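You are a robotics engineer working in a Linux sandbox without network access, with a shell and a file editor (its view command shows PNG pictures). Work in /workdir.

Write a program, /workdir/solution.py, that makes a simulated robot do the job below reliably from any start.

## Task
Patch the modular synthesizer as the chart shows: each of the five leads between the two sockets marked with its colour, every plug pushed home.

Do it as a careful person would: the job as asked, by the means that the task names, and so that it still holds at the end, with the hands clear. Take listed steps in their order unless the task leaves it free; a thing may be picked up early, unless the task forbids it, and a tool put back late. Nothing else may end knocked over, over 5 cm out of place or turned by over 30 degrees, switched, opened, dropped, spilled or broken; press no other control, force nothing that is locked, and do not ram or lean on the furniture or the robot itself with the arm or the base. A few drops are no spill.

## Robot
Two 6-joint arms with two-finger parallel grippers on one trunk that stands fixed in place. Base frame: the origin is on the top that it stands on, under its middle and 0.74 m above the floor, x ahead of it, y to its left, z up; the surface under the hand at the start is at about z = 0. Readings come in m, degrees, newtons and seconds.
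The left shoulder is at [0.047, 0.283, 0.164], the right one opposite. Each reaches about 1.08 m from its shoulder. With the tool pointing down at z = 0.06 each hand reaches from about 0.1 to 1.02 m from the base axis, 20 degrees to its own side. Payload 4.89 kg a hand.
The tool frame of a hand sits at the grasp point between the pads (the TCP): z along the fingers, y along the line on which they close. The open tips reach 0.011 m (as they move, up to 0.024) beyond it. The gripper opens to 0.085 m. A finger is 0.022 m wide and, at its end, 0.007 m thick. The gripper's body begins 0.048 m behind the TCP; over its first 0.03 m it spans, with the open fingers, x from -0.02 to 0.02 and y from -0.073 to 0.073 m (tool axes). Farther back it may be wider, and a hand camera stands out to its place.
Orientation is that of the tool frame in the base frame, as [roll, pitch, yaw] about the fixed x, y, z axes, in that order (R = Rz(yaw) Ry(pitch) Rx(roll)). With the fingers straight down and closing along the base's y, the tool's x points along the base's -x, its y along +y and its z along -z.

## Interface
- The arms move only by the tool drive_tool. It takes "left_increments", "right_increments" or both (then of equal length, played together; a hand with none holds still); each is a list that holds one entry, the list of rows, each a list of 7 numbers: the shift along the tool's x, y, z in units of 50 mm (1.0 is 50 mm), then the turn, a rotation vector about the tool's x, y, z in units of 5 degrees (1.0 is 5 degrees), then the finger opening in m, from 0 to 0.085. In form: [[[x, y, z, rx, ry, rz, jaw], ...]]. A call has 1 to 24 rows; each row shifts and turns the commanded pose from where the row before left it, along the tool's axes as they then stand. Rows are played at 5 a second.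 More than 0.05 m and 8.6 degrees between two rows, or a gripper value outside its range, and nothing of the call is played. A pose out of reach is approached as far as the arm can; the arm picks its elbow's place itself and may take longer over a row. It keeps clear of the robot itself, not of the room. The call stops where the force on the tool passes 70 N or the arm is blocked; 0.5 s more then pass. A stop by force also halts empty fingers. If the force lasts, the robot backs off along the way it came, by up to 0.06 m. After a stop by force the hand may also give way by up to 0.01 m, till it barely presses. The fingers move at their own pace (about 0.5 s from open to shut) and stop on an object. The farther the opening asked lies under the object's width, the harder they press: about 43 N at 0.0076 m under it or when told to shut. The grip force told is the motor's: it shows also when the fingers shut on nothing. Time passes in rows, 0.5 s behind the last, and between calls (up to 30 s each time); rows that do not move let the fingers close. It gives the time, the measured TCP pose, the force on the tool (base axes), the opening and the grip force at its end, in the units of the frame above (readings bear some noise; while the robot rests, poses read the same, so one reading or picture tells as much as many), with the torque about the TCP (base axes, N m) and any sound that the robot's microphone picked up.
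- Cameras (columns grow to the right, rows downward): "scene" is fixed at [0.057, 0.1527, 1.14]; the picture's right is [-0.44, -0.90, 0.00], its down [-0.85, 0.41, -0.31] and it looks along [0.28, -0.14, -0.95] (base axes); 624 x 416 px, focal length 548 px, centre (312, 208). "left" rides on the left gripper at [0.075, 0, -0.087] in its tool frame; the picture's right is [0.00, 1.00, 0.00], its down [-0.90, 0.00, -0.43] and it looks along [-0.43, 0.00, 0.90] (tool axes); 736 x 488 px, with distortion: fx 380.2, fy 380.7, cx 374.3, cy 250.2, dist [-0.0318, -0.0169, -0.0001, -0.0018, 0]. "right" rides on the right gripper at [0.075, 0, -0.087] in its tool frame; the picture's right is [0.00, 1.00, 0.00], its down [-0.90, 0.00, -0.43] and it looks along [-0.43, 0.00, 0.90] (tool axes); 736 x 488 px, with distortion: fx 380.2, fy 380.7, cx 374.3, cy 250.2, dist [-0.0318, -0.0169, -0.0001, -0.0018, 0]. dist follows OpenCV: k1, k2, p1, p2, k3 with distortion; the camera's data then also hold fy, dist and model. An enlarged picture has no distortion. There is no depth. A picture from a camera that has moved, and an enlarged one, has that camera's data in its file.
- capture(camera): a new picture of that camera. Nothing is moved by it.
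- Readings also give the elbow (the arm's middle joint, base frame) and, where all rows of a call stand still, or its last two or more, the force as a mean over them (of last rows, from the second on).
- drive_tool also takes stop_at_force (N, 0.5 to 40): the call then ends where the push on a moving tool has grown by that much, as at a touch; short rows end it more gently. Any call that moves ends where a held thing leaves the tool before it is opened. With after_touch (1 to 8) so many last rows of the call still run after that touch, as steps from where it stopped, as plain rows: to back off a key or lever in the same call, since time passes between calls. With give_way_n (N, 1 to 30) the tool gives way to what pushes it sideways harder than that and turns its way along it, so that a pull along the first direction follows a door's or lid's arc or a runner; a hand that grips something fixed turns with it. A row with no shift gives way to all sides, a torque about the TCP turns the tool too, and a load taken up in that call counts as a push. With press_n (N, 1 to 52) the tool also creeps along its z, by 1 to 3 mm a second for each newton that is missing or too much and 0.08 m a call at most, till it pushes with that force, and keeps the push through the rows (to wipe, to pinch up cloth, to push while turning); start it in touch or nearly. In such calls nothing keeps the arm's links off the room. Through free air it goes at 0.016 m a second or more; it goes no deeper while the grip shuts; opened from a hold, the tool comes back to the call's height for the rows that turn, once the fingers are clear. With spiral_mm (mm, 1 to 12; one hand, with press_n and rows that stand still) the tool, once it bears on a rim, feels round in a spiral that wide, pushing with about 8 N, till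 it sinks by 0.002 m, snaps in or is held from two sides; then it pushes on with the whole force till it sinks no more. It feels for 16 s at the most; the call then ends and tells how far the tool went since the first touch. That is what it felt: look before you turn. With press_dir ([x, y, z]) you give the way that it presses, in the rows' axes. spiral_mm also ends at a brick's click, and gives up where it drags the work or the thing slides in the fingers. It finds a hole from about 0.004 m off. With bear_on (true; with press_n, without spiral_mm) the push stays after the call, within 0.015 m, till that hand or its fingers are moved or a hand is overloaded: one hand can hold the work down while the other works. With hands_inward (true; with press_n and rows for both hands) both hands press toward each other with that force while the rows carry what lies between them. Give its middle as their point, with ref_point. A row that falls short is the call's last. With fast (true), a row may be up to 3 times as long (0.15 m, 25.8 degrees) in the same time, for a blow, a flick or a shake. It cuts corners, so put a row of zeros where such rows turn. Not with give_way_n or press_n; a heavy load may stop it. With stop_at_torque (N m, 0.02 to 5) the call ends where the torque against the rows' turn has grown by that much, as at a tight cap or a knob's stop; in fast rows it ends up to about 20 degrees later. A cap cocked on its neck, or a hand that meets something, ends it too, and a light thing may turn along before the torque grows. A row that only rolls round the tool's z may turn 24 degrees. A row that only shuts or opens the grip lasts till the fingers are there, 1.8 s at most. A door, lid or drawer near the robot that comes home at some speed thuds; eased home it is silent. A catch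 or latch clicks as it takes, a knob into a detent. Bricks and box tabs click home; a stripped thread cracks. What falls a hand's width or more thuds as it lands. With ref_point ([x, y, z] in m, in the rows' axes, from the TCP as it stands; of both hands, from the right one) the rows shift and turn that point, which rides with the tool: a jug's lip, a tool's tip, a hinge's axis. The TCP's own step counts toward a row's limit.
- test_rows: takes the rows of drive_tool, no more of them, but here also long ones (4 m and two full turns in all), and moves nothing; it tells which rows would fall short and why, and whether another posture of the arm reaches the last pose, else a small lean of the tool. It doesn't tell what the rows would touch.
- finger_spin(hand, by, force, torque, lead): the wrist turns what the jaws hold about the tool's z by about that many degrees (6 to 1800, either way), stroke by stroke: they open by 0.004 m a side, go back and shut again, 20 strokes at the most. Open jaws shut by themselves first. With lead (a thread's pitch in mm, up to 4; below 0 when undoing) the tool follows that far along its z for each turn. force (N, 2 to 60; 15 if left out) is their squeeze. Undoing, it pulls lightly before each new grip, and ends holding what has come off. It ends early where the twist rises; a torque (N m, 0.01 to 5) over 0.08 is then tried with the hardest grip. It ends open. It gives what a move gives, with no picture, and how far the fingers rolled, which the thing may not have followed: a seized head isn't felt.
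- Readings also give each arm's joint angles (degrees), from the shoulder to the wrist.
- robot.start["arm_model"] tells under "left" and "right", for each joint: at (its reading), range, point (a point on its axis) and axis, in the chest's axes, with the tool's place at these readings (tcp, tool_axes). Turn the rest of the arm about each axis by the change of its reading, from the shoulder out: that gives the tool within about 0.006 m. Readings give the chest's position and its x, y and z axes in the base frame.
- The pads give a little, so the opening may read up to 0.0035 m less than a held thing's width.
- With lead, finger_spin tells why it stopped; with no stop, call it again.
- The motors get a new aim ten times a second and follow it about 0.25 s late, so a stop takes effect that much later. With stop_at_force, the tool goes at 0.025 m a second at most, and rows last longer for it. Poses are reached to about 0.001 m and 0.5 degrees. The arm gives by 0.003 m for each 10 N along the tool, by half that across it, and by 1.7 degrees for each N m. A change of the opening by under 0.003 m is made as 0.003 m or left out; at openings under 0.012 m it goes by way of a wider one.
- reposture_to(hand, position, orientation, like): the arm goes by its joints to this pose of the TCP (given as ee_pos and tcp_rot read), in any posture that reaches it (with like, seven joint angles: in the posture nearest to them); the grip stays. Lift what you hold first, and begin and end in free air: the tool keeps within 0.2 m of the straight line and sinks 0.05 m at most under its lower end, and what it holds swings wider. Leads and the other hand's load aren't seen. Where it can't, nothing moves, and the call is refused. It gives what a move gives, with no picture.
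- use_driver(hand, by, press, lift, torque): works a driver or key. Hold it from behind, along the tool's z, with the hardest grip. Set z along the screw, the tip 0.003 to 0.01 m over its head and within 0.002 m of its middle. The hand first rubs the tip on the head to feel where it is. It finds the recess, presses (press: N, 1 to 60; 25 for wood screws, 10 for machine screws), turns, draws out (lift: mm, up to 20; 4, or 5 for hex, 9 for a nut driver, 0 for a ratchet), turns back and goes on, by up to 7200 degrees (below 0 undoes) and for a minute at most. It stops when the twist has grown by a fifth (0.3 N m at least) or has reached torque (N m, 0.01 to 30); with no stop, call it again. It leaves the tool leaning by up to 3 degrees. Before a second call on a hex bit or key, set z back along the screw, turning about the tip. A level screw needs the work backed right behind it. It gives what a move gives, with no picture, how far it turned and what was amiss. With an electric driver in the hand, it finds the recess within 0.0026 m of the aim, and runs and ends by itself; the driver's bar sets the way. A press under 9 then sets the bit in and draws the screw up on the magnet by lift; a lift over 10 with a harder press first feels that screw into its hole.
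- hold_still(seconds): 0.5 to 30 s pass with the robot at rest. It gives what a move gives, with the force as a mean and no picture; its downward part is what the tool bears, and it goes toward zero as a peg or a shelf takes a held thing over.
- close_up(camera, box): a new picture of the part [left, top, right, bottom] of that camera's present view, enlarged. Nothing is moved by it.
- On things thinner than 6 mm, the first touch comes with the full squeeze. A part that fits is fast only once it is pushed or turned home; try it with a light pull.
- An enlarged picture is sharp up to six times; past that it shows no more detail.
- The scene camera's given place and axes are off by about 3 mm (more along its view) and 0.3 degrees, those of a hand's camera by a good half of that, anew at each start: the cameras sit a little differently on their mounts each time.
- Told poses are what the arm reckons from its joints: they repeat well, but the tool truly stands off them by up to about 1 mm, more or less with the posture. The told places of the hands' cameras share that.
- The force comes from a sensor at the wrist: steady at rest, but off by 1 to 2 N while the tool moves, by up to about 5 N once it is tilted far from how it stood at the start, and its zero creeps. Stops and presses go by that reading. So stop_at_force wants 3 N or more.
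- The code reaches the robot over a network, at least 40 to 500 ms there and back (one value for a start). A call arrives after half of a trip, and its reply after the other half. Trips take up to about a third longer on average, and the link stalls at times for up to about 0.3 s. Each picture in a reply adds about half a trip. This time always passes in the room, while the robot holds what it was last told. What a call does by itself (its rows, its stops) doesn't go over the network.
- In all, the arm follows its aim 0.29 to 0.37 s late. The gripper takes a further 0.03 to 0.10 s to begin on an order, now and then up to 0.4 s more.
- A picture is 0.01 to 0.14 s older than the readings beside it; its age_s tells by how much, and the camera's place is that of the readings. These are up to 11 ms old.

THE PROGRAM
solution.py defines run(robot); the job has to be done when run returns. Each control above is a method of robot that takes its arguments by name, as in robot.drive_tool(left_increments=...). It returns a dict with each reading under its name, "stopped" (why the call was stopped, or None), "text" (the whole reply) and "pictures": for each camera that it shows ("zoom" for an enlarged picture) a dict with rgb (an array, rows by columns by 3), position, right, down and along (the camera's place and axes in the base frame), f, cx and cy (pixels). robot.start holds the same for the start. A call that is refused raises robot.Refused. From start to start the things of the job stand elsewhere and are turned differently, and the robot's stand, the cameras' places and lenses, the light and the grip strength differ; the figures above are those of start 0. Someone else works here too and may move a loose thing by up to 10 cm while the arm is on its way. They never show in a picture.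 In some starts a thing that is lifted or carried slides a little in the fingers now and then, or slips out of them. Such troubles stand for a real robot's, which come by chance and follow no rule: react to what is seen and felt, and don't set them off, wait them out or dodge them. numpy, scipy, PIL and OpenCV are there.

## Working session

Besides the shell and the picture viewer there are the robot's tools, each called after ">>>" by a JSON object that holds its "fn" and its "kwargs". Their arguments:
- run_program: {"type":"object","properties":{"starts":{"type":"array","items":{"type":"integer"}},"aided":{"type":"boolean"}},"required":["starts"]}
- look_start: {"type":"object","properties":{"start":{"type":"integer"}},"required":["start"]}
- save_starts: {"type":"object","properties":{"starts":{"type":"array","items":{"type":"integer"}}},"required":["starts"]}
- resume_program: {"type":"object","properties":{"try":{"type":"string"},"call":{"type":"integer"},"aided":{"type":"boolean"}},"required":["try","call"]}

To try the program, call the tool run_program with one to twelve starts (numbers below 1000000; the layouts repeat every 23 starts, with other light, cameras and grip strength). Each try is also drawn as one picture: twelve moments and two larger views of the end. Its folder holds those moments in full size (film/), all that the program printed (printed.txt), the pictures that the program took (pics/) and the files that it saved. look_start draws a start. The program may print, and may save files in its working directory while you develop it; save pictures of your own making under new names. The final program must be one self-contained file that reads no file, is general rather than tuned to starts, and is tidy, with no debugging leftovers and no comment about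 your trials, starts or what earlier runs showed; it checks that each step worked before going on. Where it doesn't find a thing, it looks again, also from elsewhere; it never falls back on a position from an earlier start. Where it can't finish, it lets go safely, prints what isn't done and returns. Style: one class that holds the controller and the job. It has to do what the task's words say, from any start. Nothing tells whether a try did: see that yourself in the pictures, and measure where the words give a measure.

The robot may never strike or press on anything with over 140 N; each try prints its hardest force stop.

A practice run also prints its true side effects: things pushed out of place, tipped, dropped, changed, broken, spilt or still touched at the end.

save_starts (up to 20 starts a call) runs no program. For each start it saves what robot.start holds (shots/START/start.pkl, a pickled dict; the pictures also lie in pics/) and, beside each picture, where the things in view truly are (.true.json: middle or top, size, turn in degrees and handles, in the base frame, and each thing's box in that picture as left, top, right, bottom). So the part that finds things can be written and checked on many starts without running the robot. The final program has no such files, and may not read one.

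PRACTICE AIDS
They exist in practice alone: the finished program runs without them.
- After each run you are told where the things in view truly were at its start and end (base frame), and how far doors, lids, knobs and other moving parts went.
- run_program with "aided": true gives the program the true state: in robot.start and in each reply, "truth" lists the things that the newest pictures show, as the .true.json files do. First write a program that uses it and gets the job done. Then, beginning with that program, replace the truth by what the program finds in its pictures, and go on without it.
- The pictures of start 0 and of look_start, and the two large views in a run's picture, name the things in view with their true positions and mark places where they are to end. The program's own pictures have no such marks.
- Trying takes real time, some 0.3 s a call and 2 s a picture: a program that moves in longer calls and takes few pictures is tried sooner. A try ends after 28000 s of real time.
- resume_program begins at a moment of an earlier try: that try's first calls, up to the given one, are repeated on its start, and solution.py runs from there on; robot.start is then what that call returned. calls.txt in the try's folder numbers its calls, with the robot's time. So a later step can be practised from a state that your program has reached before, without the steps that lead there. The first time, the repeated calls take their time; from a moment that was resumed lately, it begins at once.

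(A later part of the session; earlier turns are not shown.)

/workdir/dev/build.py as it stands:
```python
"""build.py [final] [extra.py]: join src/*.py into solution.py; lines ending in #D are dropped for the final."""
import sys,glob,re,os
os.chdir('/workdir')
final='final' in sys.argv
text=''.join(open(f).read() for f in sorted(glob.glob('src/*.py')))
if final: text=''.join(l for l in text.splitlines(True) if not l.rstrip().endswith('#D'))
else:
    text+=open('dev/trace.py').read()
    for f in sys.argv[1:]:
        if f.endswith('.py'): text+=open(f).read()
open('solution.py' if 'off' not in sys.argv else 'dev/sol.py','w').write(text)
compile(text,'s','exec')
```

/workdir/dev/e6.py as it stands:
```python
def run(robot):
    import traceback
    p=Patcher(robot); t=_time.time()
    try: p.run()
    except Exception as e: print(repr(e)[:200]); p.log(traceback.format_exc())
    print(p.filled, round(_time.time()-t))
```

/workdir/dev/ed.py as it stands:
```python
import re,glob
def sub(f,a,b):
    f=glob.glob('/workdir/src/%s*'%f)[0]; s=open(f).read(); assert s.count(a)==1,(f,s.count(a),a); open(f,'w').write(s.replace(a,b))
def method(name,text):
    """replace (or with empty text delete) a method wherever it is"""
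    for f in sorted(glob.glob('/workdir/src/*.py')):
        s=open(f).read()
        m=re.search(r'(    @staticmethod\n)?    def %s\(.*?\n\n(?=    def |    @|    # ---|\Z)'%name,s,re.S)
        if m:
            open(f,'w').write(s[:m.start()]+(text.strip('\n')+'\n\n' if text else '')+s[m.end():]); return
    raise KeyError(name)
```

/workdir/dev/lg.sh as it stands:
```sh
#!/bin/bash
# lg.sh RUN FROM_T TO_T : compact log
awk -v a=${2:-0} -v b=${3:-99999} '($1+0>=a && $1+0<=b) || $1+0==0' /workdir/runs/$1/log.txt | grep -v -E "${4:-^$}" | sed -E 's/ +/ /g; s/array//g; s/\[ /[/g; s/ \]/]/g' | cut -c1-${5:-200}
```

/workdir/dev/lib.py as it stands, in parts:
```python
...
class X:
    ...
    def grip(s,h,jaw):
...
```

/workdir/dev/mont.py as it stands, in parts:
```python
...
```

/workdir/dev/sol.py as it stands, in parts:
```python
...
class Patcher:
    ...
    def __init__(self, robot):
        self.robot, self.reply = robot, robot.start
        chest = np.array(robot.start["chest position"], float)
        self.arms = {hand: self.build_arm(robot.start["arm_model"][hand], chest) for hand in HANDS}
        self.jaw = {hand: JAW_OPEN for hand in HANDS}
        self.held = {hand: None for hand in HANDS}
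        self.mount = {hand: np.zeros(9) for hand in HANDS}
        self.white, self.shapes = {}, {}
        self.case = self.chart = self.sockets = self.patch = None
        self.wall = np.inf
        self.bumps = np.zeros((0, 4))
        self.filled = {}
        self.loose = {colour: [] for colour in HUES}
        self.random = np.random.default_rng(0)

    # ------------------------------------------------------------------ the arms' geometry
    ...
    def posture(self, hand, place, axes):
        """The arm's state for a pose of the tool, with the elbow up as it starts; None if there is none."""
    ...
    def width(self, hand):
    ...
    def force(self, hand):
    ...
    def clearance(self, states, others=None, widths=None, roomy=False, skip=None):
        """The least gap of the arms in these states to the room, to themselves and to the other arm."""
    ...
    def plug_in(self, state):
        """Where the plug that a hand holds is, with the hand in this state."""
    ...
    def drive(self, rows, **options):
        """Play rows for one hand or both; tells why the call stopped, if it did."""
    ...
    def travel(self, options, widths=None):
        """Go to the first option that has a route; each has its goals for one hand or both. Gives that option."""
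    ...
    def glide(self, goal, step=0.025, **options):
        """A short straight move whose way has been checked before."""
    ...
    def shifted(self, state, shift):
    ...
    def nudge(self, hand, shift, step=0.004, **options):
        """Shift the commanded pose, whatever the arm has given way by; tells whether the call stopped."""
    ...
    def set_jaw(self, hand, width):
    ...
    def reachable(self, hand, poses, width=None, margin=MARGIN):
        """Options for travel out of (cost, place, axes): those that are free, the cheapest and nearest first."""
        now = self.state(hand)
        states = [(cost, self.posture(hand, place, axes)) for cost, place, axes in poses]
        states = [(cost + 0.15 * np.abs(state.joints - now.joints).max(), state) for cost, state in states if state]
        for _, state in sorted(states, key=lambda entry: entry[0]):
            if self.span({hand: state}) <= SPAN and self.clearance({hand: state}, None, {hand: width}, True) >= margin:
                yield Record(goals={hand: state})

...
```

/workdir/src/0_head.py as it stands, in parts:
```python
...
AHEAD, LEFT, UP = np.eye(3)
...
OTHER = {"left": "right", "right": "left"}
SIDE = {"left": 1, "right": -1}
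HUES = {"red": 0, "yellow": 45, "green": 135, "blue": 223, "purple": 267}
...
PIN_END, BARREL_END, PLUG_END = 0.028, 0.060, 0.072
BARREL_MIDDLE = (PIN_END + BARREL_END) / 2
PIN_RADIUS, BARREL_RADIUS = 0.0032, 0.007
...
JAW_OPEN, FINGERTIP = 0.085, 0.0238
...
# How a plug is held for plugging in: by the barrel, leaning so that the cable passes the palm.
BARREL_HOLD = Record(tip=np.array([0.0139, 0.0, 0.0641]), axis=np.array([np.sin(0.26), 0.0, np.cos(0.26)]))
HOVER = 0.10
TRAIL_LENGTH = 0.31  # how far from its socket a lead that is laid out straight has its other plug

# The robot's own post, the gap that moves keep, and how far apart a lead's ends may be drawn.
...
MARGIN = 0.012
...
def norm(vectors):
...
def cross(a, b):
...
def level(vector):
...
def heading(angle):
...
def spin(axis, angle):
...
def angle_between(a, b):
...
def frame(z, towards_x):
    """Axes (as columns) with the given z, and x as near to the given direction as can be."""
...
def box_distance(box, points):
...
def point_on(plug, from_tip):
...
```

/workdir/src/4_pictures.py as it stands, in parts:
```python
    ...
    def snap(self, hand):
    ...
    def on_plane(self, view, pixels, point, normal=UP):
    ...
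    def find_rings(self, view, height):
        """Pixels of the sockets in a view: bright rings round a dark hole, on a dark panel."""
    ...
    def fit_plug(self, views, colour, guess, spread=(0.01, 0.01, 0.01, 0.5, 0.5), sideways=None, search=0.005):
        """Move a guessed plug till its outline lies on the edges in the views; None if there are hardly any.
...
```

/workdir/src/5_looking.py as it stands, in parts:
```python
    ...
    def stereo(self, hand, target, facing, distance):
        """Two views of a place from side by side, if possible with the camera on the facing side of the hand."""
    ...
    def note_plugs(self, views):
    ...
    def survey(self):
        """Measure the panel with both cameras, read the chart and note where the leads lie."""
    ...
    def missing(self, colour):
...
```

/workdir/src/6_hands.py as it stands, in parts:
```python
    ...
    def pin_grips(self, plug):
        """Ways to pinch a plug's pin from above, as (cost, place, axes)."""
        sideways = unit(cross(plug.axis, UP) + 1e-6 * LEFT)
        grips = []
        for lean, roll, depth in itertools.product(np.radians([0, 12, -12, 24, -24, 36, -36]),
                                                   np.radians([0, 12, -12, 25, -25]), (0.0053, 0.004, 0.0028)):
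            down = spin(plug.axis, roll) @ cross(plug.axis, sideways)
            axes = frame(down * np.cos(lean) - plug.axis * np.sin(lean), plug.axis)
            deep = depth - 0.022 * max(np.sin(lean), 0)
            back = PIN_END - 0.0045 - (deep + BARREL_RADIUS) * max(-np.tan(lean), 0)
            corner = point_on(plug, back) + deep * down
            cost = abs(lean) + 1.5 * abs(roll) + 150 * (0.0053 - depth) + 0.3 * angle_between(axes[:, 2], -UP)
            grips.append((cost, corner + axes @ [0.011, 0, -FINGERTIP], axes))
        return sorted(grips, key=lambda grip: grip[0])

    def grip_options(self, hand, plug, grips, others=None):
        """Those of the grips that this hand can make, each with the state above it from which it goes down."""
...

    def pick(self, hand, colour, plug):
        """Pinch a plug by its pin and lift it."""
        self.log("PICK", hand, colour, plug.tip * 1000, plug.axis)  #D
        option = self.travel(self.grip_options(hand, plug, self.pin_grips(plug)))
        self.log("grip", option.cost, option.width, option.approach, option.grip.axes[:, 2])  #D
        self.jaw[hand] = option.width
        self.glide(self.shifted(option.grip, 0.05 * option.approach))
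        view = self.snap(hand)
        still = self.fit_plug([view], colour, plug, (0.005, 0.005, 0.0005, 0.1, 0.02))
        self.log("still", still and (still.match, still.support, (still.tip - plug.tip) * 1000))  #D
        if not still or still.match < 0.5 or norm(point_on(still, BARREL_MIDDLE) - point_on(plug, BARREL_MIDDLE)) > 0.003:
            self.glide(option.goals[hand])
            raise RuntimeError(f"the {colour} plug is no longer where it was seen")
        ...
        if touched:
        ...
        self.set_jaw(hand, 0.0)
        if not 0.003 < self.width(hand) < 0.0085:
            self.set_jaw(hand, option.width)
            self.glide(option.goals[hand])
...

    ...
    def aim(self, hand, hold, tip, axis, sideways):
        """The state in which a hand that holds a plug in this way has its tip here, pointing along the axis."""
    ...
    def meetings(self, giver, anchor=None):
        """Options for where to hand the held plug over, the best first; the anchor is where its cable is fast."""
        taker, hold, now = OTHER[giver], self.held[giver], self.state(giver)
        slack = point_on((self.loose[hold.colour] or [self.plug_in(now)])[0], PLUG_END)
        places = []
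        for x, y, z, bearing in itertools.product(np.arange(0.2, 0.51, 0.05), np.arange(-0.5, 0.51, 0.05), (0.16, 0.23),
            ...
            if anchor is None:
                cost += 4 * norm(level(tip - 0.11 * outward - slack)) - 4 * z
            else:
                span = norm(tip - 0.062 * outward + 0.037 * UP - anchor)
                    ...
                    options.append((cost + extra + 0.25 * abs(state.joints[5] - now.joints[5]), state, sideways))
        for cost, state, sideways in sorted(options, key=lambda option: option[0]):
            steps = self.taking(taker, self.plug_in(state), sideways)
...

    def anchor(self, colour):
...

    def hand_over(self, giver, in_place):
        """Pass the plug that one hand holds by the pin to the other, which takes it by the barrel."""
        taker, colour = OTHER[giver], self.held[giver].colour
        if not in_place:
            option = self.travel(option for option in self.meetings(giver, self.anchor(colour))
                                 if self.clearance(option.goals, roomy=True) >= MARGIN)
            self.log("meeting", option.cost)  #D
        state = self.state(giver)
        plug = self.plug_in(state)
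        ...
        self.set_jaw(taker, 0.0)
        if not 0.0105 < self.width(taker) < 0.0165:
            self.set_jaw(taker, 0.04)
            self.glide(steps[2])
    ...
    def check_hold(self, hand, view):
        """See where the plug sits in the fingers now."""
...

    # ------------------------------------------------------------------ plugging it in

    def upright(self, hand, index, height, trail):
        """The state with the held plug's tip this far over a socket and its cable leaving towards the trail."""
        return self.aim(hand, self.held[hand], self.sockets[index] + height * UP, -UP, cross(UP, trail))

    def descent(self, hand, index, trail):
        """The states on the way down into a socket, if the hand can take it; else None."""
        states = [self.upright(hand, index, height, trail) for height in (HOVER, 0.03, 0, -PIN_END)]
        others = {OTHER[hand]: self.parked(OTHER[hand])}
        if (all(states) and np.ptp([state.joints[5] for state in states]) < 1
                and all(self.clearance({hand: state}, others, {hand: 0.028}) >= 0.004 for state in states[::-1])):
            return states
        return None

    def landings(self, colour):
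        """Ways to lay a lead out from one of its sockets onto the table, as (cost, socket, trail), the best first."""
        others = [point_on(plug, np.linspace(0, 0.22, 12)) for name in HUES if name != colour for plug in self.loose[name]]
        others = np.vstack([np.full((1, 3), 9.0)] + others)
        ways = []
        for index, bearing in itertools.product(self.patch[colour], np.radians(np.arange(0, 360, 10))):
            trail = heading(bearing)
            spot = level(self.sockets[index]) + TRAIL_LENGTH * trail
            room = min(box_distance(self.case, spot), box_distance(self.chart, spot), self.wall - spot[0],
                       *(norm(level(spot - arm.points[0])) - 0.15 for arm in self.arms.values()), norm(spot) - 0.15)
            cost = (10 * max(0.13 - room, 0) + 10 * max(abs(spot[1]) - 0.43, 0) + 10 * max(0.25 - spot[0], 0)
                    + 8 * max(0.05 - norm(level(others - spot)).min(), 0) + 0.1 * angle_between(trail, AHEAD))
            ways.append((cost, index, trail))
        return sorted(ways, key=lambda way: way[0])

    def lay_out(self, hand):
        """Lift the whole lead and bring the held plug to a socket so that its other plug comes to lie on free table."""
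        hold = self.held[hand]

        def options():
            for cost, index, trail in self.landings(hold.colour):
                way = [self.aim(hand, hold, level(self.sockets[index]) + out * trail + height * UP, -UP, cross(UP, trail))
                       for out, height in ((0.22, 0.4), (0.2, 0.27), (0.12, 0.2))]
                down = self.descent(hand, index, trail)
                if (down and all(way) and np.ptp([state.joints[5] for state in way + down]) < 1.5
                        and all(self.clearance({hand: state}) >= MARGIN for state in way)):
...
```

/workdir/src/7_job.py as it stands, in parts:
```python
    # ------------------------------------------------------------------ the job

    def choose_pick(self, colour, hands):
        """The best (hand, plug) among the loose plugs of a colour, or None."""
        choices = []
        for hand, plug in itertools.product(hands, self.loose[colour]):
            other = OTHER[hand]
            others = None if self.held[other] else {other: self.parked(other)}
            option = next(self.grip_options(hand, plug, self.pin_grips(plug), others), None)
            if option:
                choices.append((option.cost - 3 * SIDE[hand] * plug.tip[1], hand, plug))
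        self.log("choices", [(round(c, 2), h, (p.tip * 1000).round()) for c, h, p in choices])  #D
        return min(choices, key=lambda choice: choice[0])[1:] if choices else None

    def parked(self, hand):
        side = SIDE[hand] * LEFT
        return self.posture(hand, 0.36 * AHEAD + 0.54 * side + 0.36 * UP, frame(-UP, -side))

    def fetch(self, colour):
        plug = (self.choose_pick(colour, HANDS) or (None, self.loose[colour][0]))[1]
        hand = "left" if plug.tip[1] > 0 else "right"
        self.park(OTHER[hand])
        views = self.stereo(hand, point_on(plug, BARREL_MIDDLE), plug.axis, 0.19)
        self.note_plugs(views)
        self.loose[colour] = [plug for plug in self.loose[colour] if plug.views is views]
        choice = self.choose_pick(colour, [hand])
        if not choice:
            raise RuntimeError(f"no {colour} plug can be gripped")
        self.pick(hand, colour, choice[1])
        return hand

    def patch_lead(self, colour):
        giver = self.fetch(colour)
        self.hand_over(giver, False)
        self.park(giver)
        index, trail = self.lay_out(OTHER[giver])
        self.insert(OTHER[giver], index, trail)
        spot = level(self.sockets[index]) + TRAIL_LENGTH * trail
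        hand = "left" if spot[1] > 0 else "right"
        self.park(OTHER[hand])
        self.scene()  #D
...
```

```bash
cd /workdir/src; PYTHONPATH=../dev python3 - <<'E'
from ed import *
sub('0',"TRAIL_LENGTH = 0.31 ","TRAIL_LENGTH = 0.29 ")
sub('0',"BARREL_HOLD = Record(tip=","BARREL_HOLD = Record(by_pin=False, tip=")
sub('1',"        self.random = np.random.default_rng(0)\n","""        self.random, self.setbacks = np.random.default_rng(0), 0

    def ranked(self, options):
        \"\"\"Options (cost, ...) from the cheapest on; after setbacks chance has a say, so that a retry differs.\"\"\"
        return sorted(options, key=lambda option: option[0] + 0.15 * min(self.setbacks, 5) * self.random.random())
""")
sub('1',"        self.filled = {}\n","        self.filled, self.trails = {}, {}\n")
sub('3',"for _, state in sorted(states, key=lambda entry: entry[0]):","for _, state in self.ranked(states):")
method('park','''
    def parked(self, hand):
        side = SIDE[hand] * LEFT
        return self.posture(hand, 0.36 * AHEAD + 0.54 * side + 0.36 * UP, frame(-UP, -side))

    def park(self, hand):
        side, spot = SIDE[hand] * LEFT, self.parked(hand).place
        if norm(self.state(hand).place - spot) > 0.02:
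            poses = [(norm(shift) * 5 + 0.2 * abs(yaw), spot + shift, frame(-UP, spin(UP, yaw) @ -side))
                     for shift in (0 * UP, 0.1 * UP, -0.1 * side) for yaw in np.radians([0, -45, 45, -90, 90])]
            self.travel(self.reachable(hand, poses, JAW_OPEN), {hand: JAW_OPEN})
''')
s=open('6_hands.py').read()
s=s[:s.index("    # ------------------------------------------------------------------ plugging it in")]
s+='''    # ------------------------------------------------------------------ plugging it in

    def upright(self, hand, tip, trail):
        """The state with the held plug pointing down, its tip here and its cable leaving towards the trail."""
        hold = self.held[hand] if self.held[hand] and not self.held[hand].by_pin else BARREL_HOLD
        return self.aim(hand, hold, tip, -UP, cross(UP, trail))

    def descent(self, hand, index, trail):
        """The states on the way down into a socket, if the hand can take it; else None."""
        states = [self.upright(hand, self.sockets[index] + height * UP, trail) for height in (HOVER, 0.03, 0, -PIN_END)]
        others = {OTHER[hand]: self.parked(OTHER[hand])}
        if (all(states) and np.ptp([state.joints[5] for state in states]) < 1
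                and all(self.clearance({hand: state}, others, {hand: 0.028}, skip=index) >= 0.004
                        for state in states[::-1])):
            return states
        return None

    def free_spots(self, colour, indices):
        """Places on the table for a plug whose lead runs to one of these sockets, as (cost, socket, direction)."""
        others = [point_on(plug, np.linspace(0, 0.22, 12)) for name in HUES if name != colour for plug in self.loose[name]]
        others = np.vstack([np.full((1, 3), 9.0)] + others)
        spots = []
        for index, bearing in itertools.product(indices, np.radians(np.arange(0, 360, 10))):
            trail = heading(bearing)
            spot = level(self.sockets[index]) + TRAIL_LENGTH * trail
            room = min(box_distance(self.case, spot), box_distance(self.chart, spot) + 0.03, self.wall - spot[0],
                       *(norm(level(spot - arm.points[0])) - 0.15 for arm in self.arms.values()), norm(spot) - 0.15)
            if room > 0.06 and abs(spot[1]) < 0.5:
                cost = (12 * max(0.14 - room, 0) + 6 * max(abs(spot[1]) - 0.42, 0) + 10 * max(0.27 - spot[0], 0)
                        + 8 * max(0.04 - norm(level(others - spot)).min(), 0) + 0.1 * angle_between(trail, AHEAD))
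                spots.append((cost, index, trail))
        return self.ranked(spots)

    def landings(self, hand, colour):
        """Options for bringing a hanging lead to one of its sockets so that its other plug comes to lie on free table."""
        others = {OTHER[hand]: self.parked(OTHER[hand])}
        for cost, index, trail in self.free_spots(colour, self.patch[colour]):
            way = [self.upright(hand, level(self.sockets[index]) + out * trail + height * UP, trail)
                   for out, height in ((0.22, 0.4), (0.21, 0.27), (0.12, 0.2))]
            down = all(way) and self.descent(hand, index, trail)
            if (down and np.ptp([state.joints[5] for state in way + down]) < 1.5
                    and all(self.clearance({hand: state}, others) >= MARGIN for state in way)):
                yield Record(goals={hand: way[0]}, way=way[1:] + down[:1], index=index, trail=trail, cost=cost)

    def lay_out(self, hand):
        """Lift the whole lead and carry it to its first socket; gives that socket and the cable's direction."""
        state, colour = self.state(hand), self.held[hand].colour
        rise = (0.4 - self.plug_in(state).tip[2]) * UP
        shifts = (0 * UP, 0.06 * AHEAD, -0.06 * AHEAD, 0.06 * LEFT, -0.06 * LEFT, -0.1 * UP)
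        self.travel(self.reachable(hand, [(norm(shift), state.place + rise + shift, state.axes) for shift in shifts]))
        option = self.travel(self.landings(hand, colour))
        self.log("LAY", option.cost, option.index, option.trail)  #D
        self.loose[colour] = []
        for state in option.way:
            self.glide(state)
        return option.index, option.trail

    def bring_over(self, hand):
        """Carry the lead's second plug to its socket; gives that socket and the cable's direction."""
        index, = self.missing(self.held[hand].colour)

        def options():
            for _, trail in self.ranked((abs(angle), heading(angle)) for angle in np.radians(np.arange(-180, 180, 15))):
                down = self.descent(hand, index, trail)
                if down:
                    yield Record(goals={hand: down[0]}, trail=trail)

        return index, self.travel(options()).trail

    def insert(self, hand, index, trail):
        """Push the held plug home, from over its socket, and let go of it."""
        hold, socket = self.held[hand], self.sockets[index]
        self.log("INSERT", hand, hold.colour, index, socket * 1000, trail)  #D
        self.glide(self.upright(hand, socket + 0.02 * UP, trail))
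        view = self.snap(hand)
        self.check_hold(hand, view)
        rings = self.on_plane(view, self.find_rings(view, socket[2]), socket)
        self.log("rings", ((rings - socket) * 1000)[norm(rings - socket) < 0.01])  #D
        self.glide(self.upright(hand, socket + 0.005 * UP, trail), step=0.01)
        self.drive({hand: [[0] * 7] * 3}, press_n=PUSH, spiral_mm=6, press_dir=[float(value) for value in hold.axis])
        snapped, depth = "snap" in self.reply["text"], (socket - self.plug_in(self.state(hand)).tip)[2]
        self.log("pushed", snapped, (self.plug_in(self.state(hand)).tip - socket) * 1000, self.force(hand), self.width(hand))  #D
        if not snapped and depth < 0.012:
            self.glide(self.shifted(self.state(hand), HOVER * UP))
            raise RuntimeError(f"the {hold.colour} pin did not find its socket")
        self.set_jaw(hand, 0.028)
        self.held[hand] = None
        self.filled[index], self.trails[index] = hold.colour, trail
        self.glide(self.shifted(self.state(hand), 0.05 * UP), step=0.015)
        view = self.snap(hand)
        seen = self.fit_plug([view], hold.colour, Record(tip=socket - PIN_END * UP, axis=-UP), (0.005, 0.0007, 0.0007, 0.02, 0.02))
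        self.log("standing", seen and (seen.match, seen.support, (seen.tip - socket) * 1000))  #D
        self.glide(self.shifted(self.state(hand), 0.07 * UP))

    def unplug(self, index):
        """Draw a plug out of its socket again and keep it in hand."""
        colour, socket = self.filled[index], self.sockets[index]
        self.log("UNPLUG", colour, index)  #D
        choices = [(abs(turn) - SIDE[hand] * self.trails[index][1], hand, spin(UP, turn) @ self.trails[index])
                   for hand in HANDS for turn in np.radians([0, 15, -15, 30, -30, 50, -50])]
        for _, hand, trail in self.ranked(choices):
            down = self.descent(hand, index, trail)
            if down:
                break
        else:
            raise RuntimeError(f"the {colour} plug cannot be reached in its socket")
        self.park(OTHER[hand])
        self.travel(iter([Record(goals={hand: down[0]})]), {hand: 0.028})
        self.glide(down[-1], step=0.015)
        self.set_jaw(hand, 0.0)
        if not self.grips(hand, BARREL_RADIUS):
            self.set_jaw(hand, 0.028)
            self.glide(down[0])
            raise RuntimeError(f"the fingers did not close on the {colour} barrel")
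        self.held[hand] = Record(colour=colour, **vars(BARREL_HOLD))
        del self.filled[index]
        self.nudge(hand, 0.045 * UP)
        self.glide(down[0])

    def put_down(self, hand):
        """Lay the held plug on a free part of the table."""
        hold, options = self.held[hand], []
        self.log("PUT DOWN", hand)  #D
        indices = [index for index in self.patch[hold.colour] if index in self.filled] or self.patch[hold.colour]
        for (cost, index, trail), steeper in itertools.product(self.free_spots(hold.colour, indices), (0, 0.3, 0.6)):
            pitch = steeper + (0 if hold.by_pin else 0.6)
            tip = level(self.sockets[index]) + (TRAIL_LENGTH - 0.02) * trail + 0.015 * UP
            state = self.aim(hand, hold, tip, trail * np.cos(pitch) - UP * np.sin(pitch), cross(trail, UP))
            above = state and self.shifted(state, HOVER * UP)
            if above:
                options.append((cost + steeper + norm(tip - self.state(hand).place), above, state))
        option = self.travel(Record(goals={hand: above}, low=state) for _, above, state in self.ranked(options)
                             if self.clearance({hand: state}, None, {hand: 0.03}) > 0.004
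                             and self.clearance({hand: above}, roomy=True) > MARGIN)
        self.glide(option.low)
        self.loose[hold.colour] = [self.plug_in(self.state(hand))]
        self.set_jaw(hand, 0.03)
        self.held[hand] = None
        self.glide(option.goals[hand])

'''
open('6_hands.py','w').write(s)
sub('0',"HOVER = 0.10\n","HOVER = 0.10\nPUSH = 35\n")
sub('6',"        if not 0.003 < self.width(hand) < 0.0085:\n","        if not self.grips(hand, PIN_RADIUS):\n")
sub('6',"        if not 0.0105 < self.width(taker) < 0.0165:\n","        if not self.grips(taker, BARREL_RADIUS):\n")
sub('6',"    def pick(self, hand, colour, plug):",'''    def grips(self, hand, radius):
        return abs(self.width(hand) - 2 * radius) < 0.003

    def pick(self, hand, colour, plug):''')
sub('6',"        return sorted(grips, key=lambda grip: grip[0])\n","        return self.ranked(grips)\n")
sub('6',"        slack = point_on((self.loose[hold.colour] or [self.plug_in(now)])[0], PLUG_END)\n","")
sub('6',"                cost += 4 * norm(level(tip - 0.11 * outward - slack)) - 4 * z\n","                cost += 2 * norm(level(tip - now.place)) + abs(x - 0.33) - 4 * z\n")
sub('6',"for cost, state, sideways in sorted(options, key=lambda option: option[0]):","for cost, state, sideways in self.ranked(options):")
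sub('6',"def hand_over(self, giver, in_place):","def hand_over(self, giver):")
sub('6','''        if not in_place:
            option = self.travel(option for option in self.meetings(giver, self.anchor(colour))
                                 if self.clearance(option.goals, roomy=True) >= MARGIN)
            self.log("meeting", option.cost)  #D
''','''        self.park(taker)
        option = self.travel(option for option in self.meetings(giver, self.anchor(colour))
                             if self.clearance(option.goals, roomy=True) >= MARGIN)
        self.log("meeting", option.cost)  #D
''')
open('7_job.py','w').write('''    # ------------------------------------------------------------------ the job

    def search(self, colour):
        """Look for a loose plug: first where its lead was laid out, then over the whole table."""
        middle = level(self.case.middle)
        spots = [level(self.sockets[index]) + (TRAIL_LENGTH - 0.05) * self.trails[index]
                 for index in self.patch[colour] if index in self.filled]
        spots += [middle + shift for shift in (0.3 * LEFT, -0.3 * LEFT, 0.07 * UP + 0.05 * LEFT, 0.07 * UP - 0.05 * LEFT)]
        spots += [middle + [x, sign * y, 0] for x, y in ((-0.17, 0.15), (0.15, 0.3), (0.12, 0.05), (0, 0.5))
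                  for sign in (1, -1)]
        for spot in spots:
            hand = "left" if spot[1] > middle[1] else "right"
            self.park(OTHER[hand])
            self.scene()  #D
            self.note_plugs(self.stereo(hand, spot, SIDE[hand] * LEFT, 0.3))
            self.log("SEARCH", spot * 1000, [(p.tip * 1000, p.axis) for p in self.loose[colour]])  #D
            if self.loose[colour]:
                return
        raise RuntimeError(f"no loose {colour} plug was found")

    def choose_pick(self, colour, hands):
        """The best (hand, plug) among the loose plugs of a colour, or None."""
        choices = []
        for hand in hands:
            other = OTHER[hand]
            landing = self.anchor(colour) is None and next(self.landings(other, colour), Record(cost=3))
            for plug in self.loose[colour]:
                option = next(self.grip_options(hand, plug, self.pin_grips(plug), {other: self.parked(other)}), None)
                if option:
                    nearness = SIDE[hand] * plug.tip[1]
                    choices.append((option.cost + (landing.cost - 0.5 * nearness if landing else -3 * nearness), hand, plug))
        self.log("choices", [(round(c, 2), h, (p.tip * 1000).round()) for c, h, p in choices])  #D
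        return self.ranked(choices)[0][1:] if choices else None

    def fetch(self, colour):
        """Find a loose plug of the colour and lift it."""
        if not self.loose[colour]:
            self.search(colour)
        plug = self.loose[colour][0]
        hand, plug = self.choose_pick(colour, HANDS) or ("left" if plug.tip[1] > 0 else "right", plug)
        self.park(OTHER[hand])
        views = self.stereo(hand, point_on(plug, BARREL_MIDDLE), plug.axis, 0.19)
        self.note_plugs(views)
        self.loose[colour] = [plug for plug in self.loose[colour] if getattr(plug, "views", None) is views]
        if not self.loose[colour]:
            raise RuntimeError(f"the {colour} plug is no longer where it was seen")
        choice = self.choose_pick(colour, [hand])
        if choice:
            self.pick(hand, colour, choice[1])
        elif self.anchor(colour) is not None and not self.choose_pick(colour, HANDS):
            self.unplug(next(index for index in self.patch[colour] if index in self.filled))
        else:
            raise RuntimeError(f"no {colour} plug can be gripped")

    def advance(self, colour):
        """Take the next step with a lead."""
        hand = next((hand for hand in HANDS if self.held[hand]), None)
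        if not hand:
            self.fetch(colour)
        elif self.held[hand].by_pin:
            self.hand_over(hand)
        else:
            self.park(OTHER[hand])
            self.insert(hand, *(self.lay_out(hand) if self.anchor(colour) is None else self.bring_over(hand)))
            self.setbacks = 0

    def recover(self):
        """After a setback, get the hands free and clear."""
        for hand in HANDS:
            hold = self.held[hand]
            if hold and self.width(hand) < 0.002:
                self.held[hand], self.loose[hold.colour] = None, []
        for hand in sorted(HANDS, key=lambda hand: bool(self.held[hand])):
            if self.held[hand]:
                self.put_down(hand)
            self.park(hand)

    def run(self):
        self.survey()
        for colour in ("red", "blue", "yellow", "green", "purple"):
            while self.missing(colour) and self.setbacks < 4:
                try:
                    self.advance(colour)
                except RuntimeError as setback:
                    print(f"{self.reply['time_s']:.0f} s: {str(setback)[:70]}")
                    self.log("SETBACK", setback)  #D
                    self.scene()  #D
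                    self.setbacks += 1
                    self.recover()
            self.setbacks = 0
            for hand in HANDS:  #D
                self.park(hand)  #D
            self.scene()  #D
        for hand in HANDS:
            self.park(hand)
''')
E
cd ..; python3 dev/build.py dev/e6.py
```

```text
(no output)
```

>>> {"fn": "run_program", "kwargs": {"starts": [0,8,11]}}

```text
start 0: the program ran to its end; ended at 1087 s after 532 calls; force stops 0; side effects: none; picture: runs/013_start0/film.png
truly, at the start (base frame, m): red patch lead middle [0.225, 0.267, 0.003]; red patch plug middle [0.186, 0.143, 0.007], turned 26.0 degrees; red patch plug middle [0.233, 0.137, 0.007], turned 161.0 degrees; yellow patch lead middle [0.315, 0.361, 0.003]; yellow patch plug middle [0.268, 0.241, 0.007], turned 8.0 degrees; yellow patch plug middle [0.314, 0.232, 0.007], turned 162.0 degrees; blue patch lead middle [0.194, -0.329, 0.003]; blue patch plug middle [0.123, -0.22, 0.007], turned 12.0 degrees; blue patch plug middle [0.168, -0.201, 0.007], turned -140.0 degrees; green patch lead middle [0.563, 0.398, 0.003]; green patch plug middle [0.487, 0.293, 0.007], turned 104.0 degrees; green patch plug middle [0.531, 0.273, 0.007], turned 121.0 degrees; purple patch lead middle [0.431, -0.383, 0.003]; purple patch plug middle [0.401, -0.257, 0.007], turned -20.0 degrees; purple patch plug middle [0.449, -0.254, 0.007], turned -14.0 degrees; patch chart middle [0.625, -0.022, 0.133], turned -90.0 degrees
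truly, at the end (base frame, m): red patch lead middle [0.369, 0.125, 0.092]; red patch plug middle [0.387, 0.059, 0.066], turned -99.0 degrees; red patch plug middle [0.387, 0.133, 0.066], turned 178.0 degrees; yellow patch lead middle [0.369, 0.018, 0.104]; yellow patch plug middle [0.337, 0.133, 0.071], turned 135.0 degrees; yellow patch plug middle [0.387, -0.089, 0.066], turned 92.0 degrees; blue patch lead middle [0.408, 0.06, 0.09]; blue patch plug middle [0.387, -0.015, 0.066], turned -117.0 degrees; blue patch plug middle [0.337, 0.059, 0.066], turned -108.0 degrees; green patch lead middle [0.314, -0.13, 0.092]; green patch plug middle [0.387, -0.163, 0.066], turned 122.0 degrees; green patch plug middle [0.287, -0.015, 0.066], turned -134.0 degrees; purple patch lead middle [0.334, -0.159, 0.1]; purple patch plug middle [0.337, -0.089, 0.066], turned 108.0 degrees; purple patch plug middle [0.337, -0.163, 0.066], turned -145.0 degrees
417 s: no free way was found
744 s: the green pin did not find its socket
997 s: the purple pin did not find its socket
{10: 'red', 12: 'red', 9: 'blue', 7: 'blue', 4: 'yellow', 11: 'yellow', 2: 'green', 5: 'green', 3: 'purple', 1: 'purple'} 1310

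start 8: the program ran to its end; ended at 1592 s after 771 calls; force stops 0; side effects: none; picture: runs/013_start8/film.png
truly, at the start (base frame, m): red patch lead middle [0.235, 0.349, 0.003]; red patch plug middle [0.233, 0.219, 0.007], turned 43.0 degrees; red patch plug middle [0.281, 0.227, 0.007], turned 178.0 degrees; yellow patch lead middle [0.341, 0.415, 0.003]; yellow patch plug middle [0.333, 0.286, 0.007], turned 26.0 degrees; yellow patch plug middle [0.381, 0.292, 0.007], turned -180.0 degrees; blue patch lead middle [0.305, -0.466, 0.005]; blue patch plug middle [0.272, -0.341, 0.007], turned -176.0 degrees; blue patch plug middle [0.332, -0.335, 0.007], turned -180.0 degrees; green patch lead middle [0.56, 0.379, 0.003]; green patch plug middle [0.486, 0.272, 0.007], turned 105.0 degrees; green patch plug middle [0.53, 0.253, 0.007], turned 122.0 degrees; purple patch lead middle [0.36, -0.406, 0.003]; purple patch plug middle [0.393, -0.286, 0.007], turned 157.0 degrees; purple patch plug middle [0.444, -0.299, 0.007], turned -54.0 degrees; patch chart middle [0.613, -0.028, 0.133], turned -91.0 degrees
truly, at the end (base frame, m): red patch lead middle [0.446, 0.114, 0.099]; red patch plug middle [0.387, 0.133, 0.066], turned -119.0 degrees; red patch plug middle [0.387, 0.059, 0.066], turned -89.0 degrees; yellow patch lead middle [0.37, 0.018, 0.103]; yellow patch plug middle [0.337, 0.133, 0.066], turned 142.0 degrees; yellow patch plug middle [0.387, -0.089, 0.066], turned 103.0 degrees; blue patch lead middle [0.403, 0.064, 0.102]; blue patch plug middle [0.387, -0.015, 0.066], turned -134.0 degrees; blue patch plug middle [0.337, 0.059, 0.066], turned -99.0 degrees; green patch lead middle [0.387, -0.08, 0.15]; green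 patch plug middle [0.387, -0.163, 0.066], turned 121.0 degrees; green patch plug middle [0.287, -0.015, 0.066], turned -86.0 degrees; purple patch lead middle [0.373, -0.254, 0.044]; purple patch plug middle [0.344, -0.358, 0.007], turned -29.0 degrees; purple patch plug middle [0.382, -0.349, 0.012], turned -119.0 degrees
87 s: the red plug is no longer where it was seen
111 s: the red plug is no longer where it was seen
1213 s: the purple pin did not find its socket
1244 s: the purple plug is no longer where it was seen
1413 s: no loose purple plug was found
1588 s: the purple plug is no longer where it was seen
{12: 'red', 10: 'red', 9: 'blue', 7: 'blue', 4: 'yellow', 11: 'yellow', 1: 'green', 5: 'green'} 1704

start 11: the program ran to its end; ended at 480 s after 231 calls; force stops 0; side effects: none; picture: runs/013_start11/film.png
truly, at the start (base frame, m): red patch lead middle [0.264, 0.417, 0.003]; red patch plug middle [0.246, 0.288, 0.007], turned 36.0 degrees; yellow patch lead middle [0.342, 0.478, 0.003]; yellow patch plug middle [0.332, 0.349, 0.007], turned 26.0 degrees; yellow patch plug middle [0.379, 0.354, 0.007], turned 179.0 degrees; blue patch lead middle [0.259, -0.393, 0.003]; blue patch plug middle [0.27, -0.263, 0.007], turned -26.0 degrees; blue patch plug middle [0.316, -0.276, 0.007], turned -178.0 degrees; green patch lead middle [0.534, 0.468, 0.003]; green patch plug middle [0.447, 0.371, 0.007], turned 97.0 degrees; green patch plug middle [0.488, 0.346, 0.007], turned 115.0 degrees; purple patch lead middle [0.36, -0.377, 0.003]; purple patch plug middle [0.395, -0.252, 0.007], turned -51.0 degrees; purple patch plug middle [0.438, -0.273, 0.007], turned -44.0 degrees; patch chart middle [0.622, 0.041, 0.133],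 turned -90.0 degrees
truly, at the end (base frame, m): red patch lead middle [0.447, -0.037, 0.069]; red patch plug middle [0.369, 0.038, 0.067], turned 67.0 degrees; red patch plug middle [0.377, 0.082, 0.067], turned -148.0 degrees; yellow patch lead middle [0.342, 0.478, 0.003]; yellow patch plug middle [0.332, 0.349, 0.007], turned 26.0 degrees; yellow patch plug middle [0.379, 0.354, 0.007], turned 179.0 degrees; blue patch lead middle [0.259, -0.393, 0.003]; blue patch plug middle [0.27, -0.263, 0.007], turned -26.0 degrees; blue patch plug middle [0.316, -0.276, 0.007], turned -178.0 degrees; green patch lead middle [0.534, 0.467, 0.003]; green patch plug middle [0.447, 0.371, 0.007], turned 5.0 degrees; green patch plug middle [0.49, 0.345, 0.007], turned -19.0 degrees; purple patch lead middle [0.36, -0.377, 0.003]; purple patch plug middle [0.395, -0.252, 0.007], turned -51.0 degrees; purple patch plug middle [0.438, -0.273, 0.007], turned -44.0 degrees
226 s: the red plug is no longer where it was seen
250 s: the red plug is no longer where it was seen
332 s: the red plug is no longer where it was seen
RuntimeError('the right arm fell short of its aim')
{10: 'red', 12: 'red'} 521
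```

```bash
cd /workdir; dev/lg.sh 013_start0 0 9999 ' at |snap |cand|File|  raise|\^|self\.|Trace|p.run|jaw|STOP|choices|grip|down|meeting|patch|loose|rings|dots|panel' 150 | cut -c1-130
```

```text
 87.0 PICK left red [181.14 109.29 7.] [-0.12 -0.99 0.]
 91.7 still (1.0, [26], ([0.21, -0.65, 0.67]))
 106.0 HANDOVER left [200.05 99.71 230.31] [-0. 0.85 -0.52]
 112.0 seen (1.0, [22, 22], ([1.81, -0.18, 2.72]), ([-0. , 0. , 0.03]))
 120.3 hold (1.0, [16], ([0.81, -0.06, -0.54]), ([0.03, 0. , -0.01]))
 139.3 LAY 0.140 10 [0.17 0.98 0.]
 146.2 INSERT right red 10 [386.79 58.19 59.76] [0.17 0.98 0.]
 148.2 hold (0.76, [12], ([2.07, 0.14, -1.44]), ([0.04, 0. , -0.01]))
 156.2 pushed True [0.83 3.58 -35.33] [-0.1 -1. 1.] 0.014
 159.3 standing (1.0, [22], ([0.5 , 1.91, -27.8]))
 176.8 SEARCH [428.46 294.55 0.] [(([430.23, 350.19, 7.]), ([0.51, 0.86, -0.]))]
 182.8 PICK left red [429.42 349.56 7.] [0.52 0.86 -0.]
 189.4 still (0.96, [25], ([-0.86, 0.69, -0.29]))
 199.2 HANDOVER left [400.22 350.35 159.72] [-0. 0.85 -0.52]
 206.3 seen (1.0, [22, 22], ([2.72, 0.27, 5.8]), ([-0.01, 0.01, 0.14]))
 214.8 hold (0.94, [15], ([-0.8 , -0.07, 0.2]), ([-0., -0., 0.]))
 226.2 INSERT right red 12 [386.93 131.86 59.76] [1. 0. 0.]
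 228.1 hold (0.16, [2], ([9.95, -1.23, -5.22]), ([0.12, -0.02, -0.04]))
 235.7 pushed True [1.88 0.96 -34.81] [0.9 -0.6 0.2] 0.014
 238.8 standing (0.78, [17], ([1.34, 0.75, -28.42]))
 254.8 PICK right blue [154.7 -170.3 7.] [-0.38 0.93 0.]
 258.9 still (1.0, [26], ([-0.54, 0.67, 0.57]))
 271.5 HANDOVER right [200.75 -99.8 229.63] [-0. -0.85 -0.52]
 278.9 seen (1.0, [21, 21], ([4.02, 0.17, 3.56]), ([-0. , 0.01, 0.04]))
 287.4 hold (0.8, [15], ([-0.38, 0.38, -0.94]), ([0.01, 0.02, -0.]))
 302.4 LAY 0.122 9 [0.34 0.94 0.]
 309.3 INSERT left blue 9 [337.02 58.26 59.76] [0.34 0.94 0.]
 311.3 hold (0.87, [13], ([0.96, 0.14, -1.18]), ([0.04, 0.01, -0.01]))
 319.3 pushed True [0.06 2.82 -34.54] [0.9 0.3 -0.8] 0.014
 322.4 standing (0.91, [20], ([0.49, 1.89, -27.89]))
 332.6 SEARCH [419.11 283.79 0.] [(([525.46, 190.05, 7.]), ([1. , -0.02, -0.]))]
 339.5 PICK left blue [524.96 190.6 7.] [1. -0.01 0.]
 343.8 still (0.88, [23], ([1.19, 0.94, 0.37]))
 354.6 HANDOVER left [350.02 349.46 159.21] [-0. 0.85 -0.52]
 362.0 seen (1.0, [22, 22], ([1.8 , -1.11, 3.21]), ([-0.01, -0. , 0.04]))
 370.4 hold (0.64, [10], ([0.62, -0.31, -0.13]), ([0.02, -0. , -0.01]))
 381.8 INSERT right blue 7 [386.67 -15.52 59.76] [1. 0. 0.]
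 383.8 hold (0.88, [14], ([0.4 , 0.01, 0.55]), ([0.02, 0. , -0.]))
 391.2 pushed True [2.38 0.49 -30.25] [0.7 -0.9 -0.1] 0.014
 394.3 standing (1.0, [22], ([1.61, 0.08, -28.06]))
 405.9 PICK left yellow [306.86 198.57 7.] [-0.2 -0.98 0.]
 411.1 still (1.0, [26], ([0.74, -1.04, -0.58]))
 417.1 SETBACK no free way was found
 417.1 PUT DOWN left
 453.5 PICK left yellow [425.33 384.41 7.] [0.05 1. -0.]
 458.5 still (0.92, [24], ([-0.57, 0.59, -0.12]))
 467.7 HANDOVER left [400.32 349.03 229.65] [0. 0.85 -0.52]
 474.9 seen (1.0, [22, 22], ([2.81, -0.04, 5.66]), ([-0.01, 0.01, 0.15]))
 483.1 hold (1.0, [16], ([-0.46, -0.14, 0.57]), ([0., -0., -0.]))
 496.8 LAY 0.135 4 [0.5 -0.87 0.]
 503.7 INSERT right yellow 4 [386.56 -89.25 59.76] [0.5 -0.87 0.]
 505.7 hold (0.82, [13], ([-0.46, -0.23, 0.16]), ([-0.01, -0. , 0.]))
 512.4 pushed True [1.14 -1.21 -30.05] [1.1 -0.2 1.5] 0.014
 515.5 standing (1.0, [22], ([1.12, -1.31, -28.22]))
 525.0 SEARCH [506.56 -297.1 0.] [(([523.77, -325.96, 7.]), ([0.73, -0.68, -0.]))]
 531.2 PICK right yellow [523.57 -324.91 7.] [0.74 -0.67 -0.]
 535.9 still (1.0, [26], ([0.32, 0. , -0.09]))
 546.0 HANDOVER right [350.01 -349.36 159.6] [-0. -0.85 -0.52]
 553.4 seen (1.0, [22, 22], ([1.97, -0.34, 5.97]), ([-0.01, 0. , 0.15]))
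 561.4 hold (0.5, [7], ([-0.24, -0.15, 0.5]), ([0.02, 0. , -0.]))
 572.9 INSERT left yellow 11 [337.13 131.98 59.76] [1. 0. 0.]
 574.8 hold (1.0, [15], ([0.61, -0.46, 0.12]), ([0.03, -0. , -0.01]))
 582.5 pushed False [0.14 1.33 -25.95] [-1.8 2.8 4.5] 0.014
 586.1 standing (1.0, [22], ([0.79, 0.77, -25.06]))
 597.0 PICK left green [472.99 261.36 7.] [-0.42 -0.91 0.]
 601.5 still (0.96, [25], ([-0.83, -0.39, 0.61]))
 614.3 HANDOVER left [450.35 250.08 229.22] [0. 0.85 -0.52]
 621.1 seen (1.0, [22, 22], ([1.22, -0.1 , 2.81]), ([-0. , 0. , 0.03]))
 629.2 hold (0.76, [12], ([0.56, -0.08, -0.15]), ([0.02, 0. , -0.01]))
 642.5 LAY 0.105 2 [0.5 -0.87 0.]
 649.5 INSERT right green 2 [386.43 -163.05 59.76] [0.5 -0.87 0.]
 651.4 hold (0.61, [10], ([0.36, 0.62, -0.41]), ([0.01, 0.02, -0.]))
 659.2 pushed True [1.2 -1.32 -32.59] [1.5 0.3 1.8] 0.014
 662.3 standing (1.0, [22], ([1.31, -1.59, -28.08]))
 672.0 SEARCH [506.43 -370.89 0.] [(([502.14, -415.57, 7.]), ([0.28, -0.96, -0.]))]
 676.6 PICK right green [501.43 -414.94 7.] [0.27 -0.96 -0.]
 680.8 still (0.92, [24], ([0.84, 0.24, -0.28]))
 690.8 HANDOVER right [399.91 -450.14 159.66] [-0. -0.85 -0.52]
 701.0 seen (1.0, [20, 19], ([3.62, -0.48, 7.02]), ([-0.01, -0. , 0.15]))
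 709.3 hold (0.64, [10], ([-1.37, -0.03, 0.21]), ([0.01, 0.01, -0.]))
 720.6 INSERT left green 5 [287.05 -15.34 59.76] [1. 0. 0.]
 722.6 hold (0.81, [12], ([-0.78, -0.23, 0.06]), ([0.01, 0.01, -0.]))
 742.4 pushed False [4.82 -4.29 -4.83] [2.6 3.9 7.9] 0.014
 744.4 SETBACK the green pin did not find its socket
 744.4 PUT DOWN left
 772.5 PICK right green [519.85 -386.23 7.] [0.91 -0.42 0.]
 777.1 still (0.92, [24], ([0.75, -0.3 , 0.41]))
 787.4 HANDOVER right [400.29 -450.49 160.65] [-0. -0.85 -0.52]
 797.6 seen (1.0, [19, 19], ([3.68, -0.47, 3.97]), ([-0. , -0. , 0.03]))
 805.6 hold (0.64, [10], ([-1.08, -0.2 , 0.84]), ([0., 0., -0.]))
 817.0 INSERT left green 5 [287.05 -15.34 59.76] [1. 0. 0.]
 819.0 hold (0.95, [19], ([0.44, -0.33, -0.78]), ([0.03, 0.01, -0.01]))
 825.6 pushed True [1.53 0.94 -31.44] [-0.9 1.3 2.6] 0.014
 828.8 standing (1.0, [22], ([1.13, 0.19, -28.95]))
 839.9 PICK right purple [399.3 -224.42 7.] [-0.05 1. 0.]
 844.1 still (0.70, [18], ([-0.17, -2.09, 0.06]))
 858.0 HANDOVER right [399.6 -250.14 229.49] [-0. -0.85 -0.53]
 864.8 seen (1.0, [22, 22], ([3.46, -0.17, 2.77]), ([-0. , 0. , 0.02]))
 873.0 hold (0.77, [13], ([-1.27, -0.12, 0.74]), ([-0. , 0.01, 0.]))
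 889.0 LAY 0.122 3 [0.34 -0.94 0.]
 895.9 INSERT left purple 3 [336.69 -89.18 59.76] [0.34 -0.94 0.]
 897.8 hold (0.64, [10], ([-0.22, -1.11, -0.47]), ([0.02, -0.02, -0.01]))
 907.4 pushed True [0.45 -0.56 -35.24] [0. 0.4 1.5] 0.014
 910.5 standing (1.0, [16], ([-0.03, 0.13, -29.95]))
 927.2 SEARCH [418.78 -314.71 0.] [(([465.91, -333.59, 7.]), ([0.76, -0.65, -0.]))]
 932.3 PICK right purple [466.42 -332.74 7.] [0.77 -0.64 0.]
 936.2 still (0.92, [24], ([0.67, -0.88, 0.61]))
 945.9 HANDOVER right [351.05 -349.64 160.67] [-0. -0.85 -0.52]
 953.1 seen (1.0, [20, 19], ([5.33, 0.08, 2.72]), ([-0. , 0. , -0.04]))
 961.4 hold (0.61, [10], ([-0.59, -0.32, 0.51]), ([0.01, 0. , -0.]))
 973.1 INSERT left purple 1 [336.64 -162.94 59.76] [1. 0. 0.]
 975.0 hold (1.0, [19], ([2.33, -0.53, -2.49]), ([0.06, 0. , -0.02]))
 994.8 pushed False [5.57 -1.32 -6.99] [1. 5.4 9.] 0.014
 996.8 SETBACK the purple pin did not find its socket
 996.8 PUT DOWN left
1025.4 PICK right purple [361.04 -310.96 7.] [-0.89 -0.46 0.]
1031.6 still (1.0, [26], ([0.01, -0.42, 0.68]))
1041.8 HANDOVER right [350.31 -349.1 159.97] [-0.01 -0.86 -0.52]
1049.2 seen (1.0, [22, 22], ([3.05, 0.08, 2.67]), ([-0. , 0. , 0.02]))
1057.8 hold (0.35, [5], ([-0.81, -0.28, -0.06]), ([0.02, 0. , -0.01]))
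1067.2 INSERT left purple 1 [336.64 -162.94 59.76] [1. 0. 0.]
1069.2 hold (0.93, [14], ([-0.89, 0.01, -0.98]), ([0. , 0.01, -0.]))
1077.0 pushed True [2.19 0.68 -34.73] [0.1 1.2 0.1] 0.014
1080.1 standing (0.78, [17], ([0.95, -0.36, -29.01]))
```

```bash
cd /workdir; grep -B2 -E " hold " runs/013_start0/log.txt | grep -A1 -E "snap" | awk '$1==228.1||$1==574.8||$1==722.6||$1==975.0||$1==819.0||$1==148.2' | grep snap | xargs echo; grep -E "snap|pushed" runs/013_start0/log.txt | grep -A1 -E "^ *(582|742|994)"; ls runs/013_start0/s*.jpg | xargs -n1 basename | xargs echo
```

```text
148.2 snap v021_r 228.1 snap v031_r 574.8 snap v070_l 722.6 snap v088_l 819.0 snap v095_l 975.0 snap v113_l
 582.5 pushed False [  0.14   1.33 -25.95] [-1.8  2.8  4.5] 0.014
 586.1 snap v071_l
--
 742.4 pushed False [ 4.82 -4.29 -4.83] [2.6 3.9 7.9] 0.014
 770.6 snap v089_r
--
 994.8 pushed False [ 5.57 -1.32 -6.99] [1.  5.4 9. ] 0.014
1023.6 snap v114_r
s0167.jpg s0245.jpg s0324.jpg s0400.jpg s0417.jpg s0517.jpg s0591.jpg s0664.jpg s0744.jpg s0835.jpg s0918.jpg s0996.jpg s1086.jpg
```

```bash
cd /workdir/runs/013_start0; python3 ../../dev/mont.py 3 600 v031_r.jpg v070_l.jpg v071_l.jpg v088_l.jpg v113_l.jpg s0245.jpg s0400.jpg s0591.jpg s1086.jpg
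```

```text
(no output)
```

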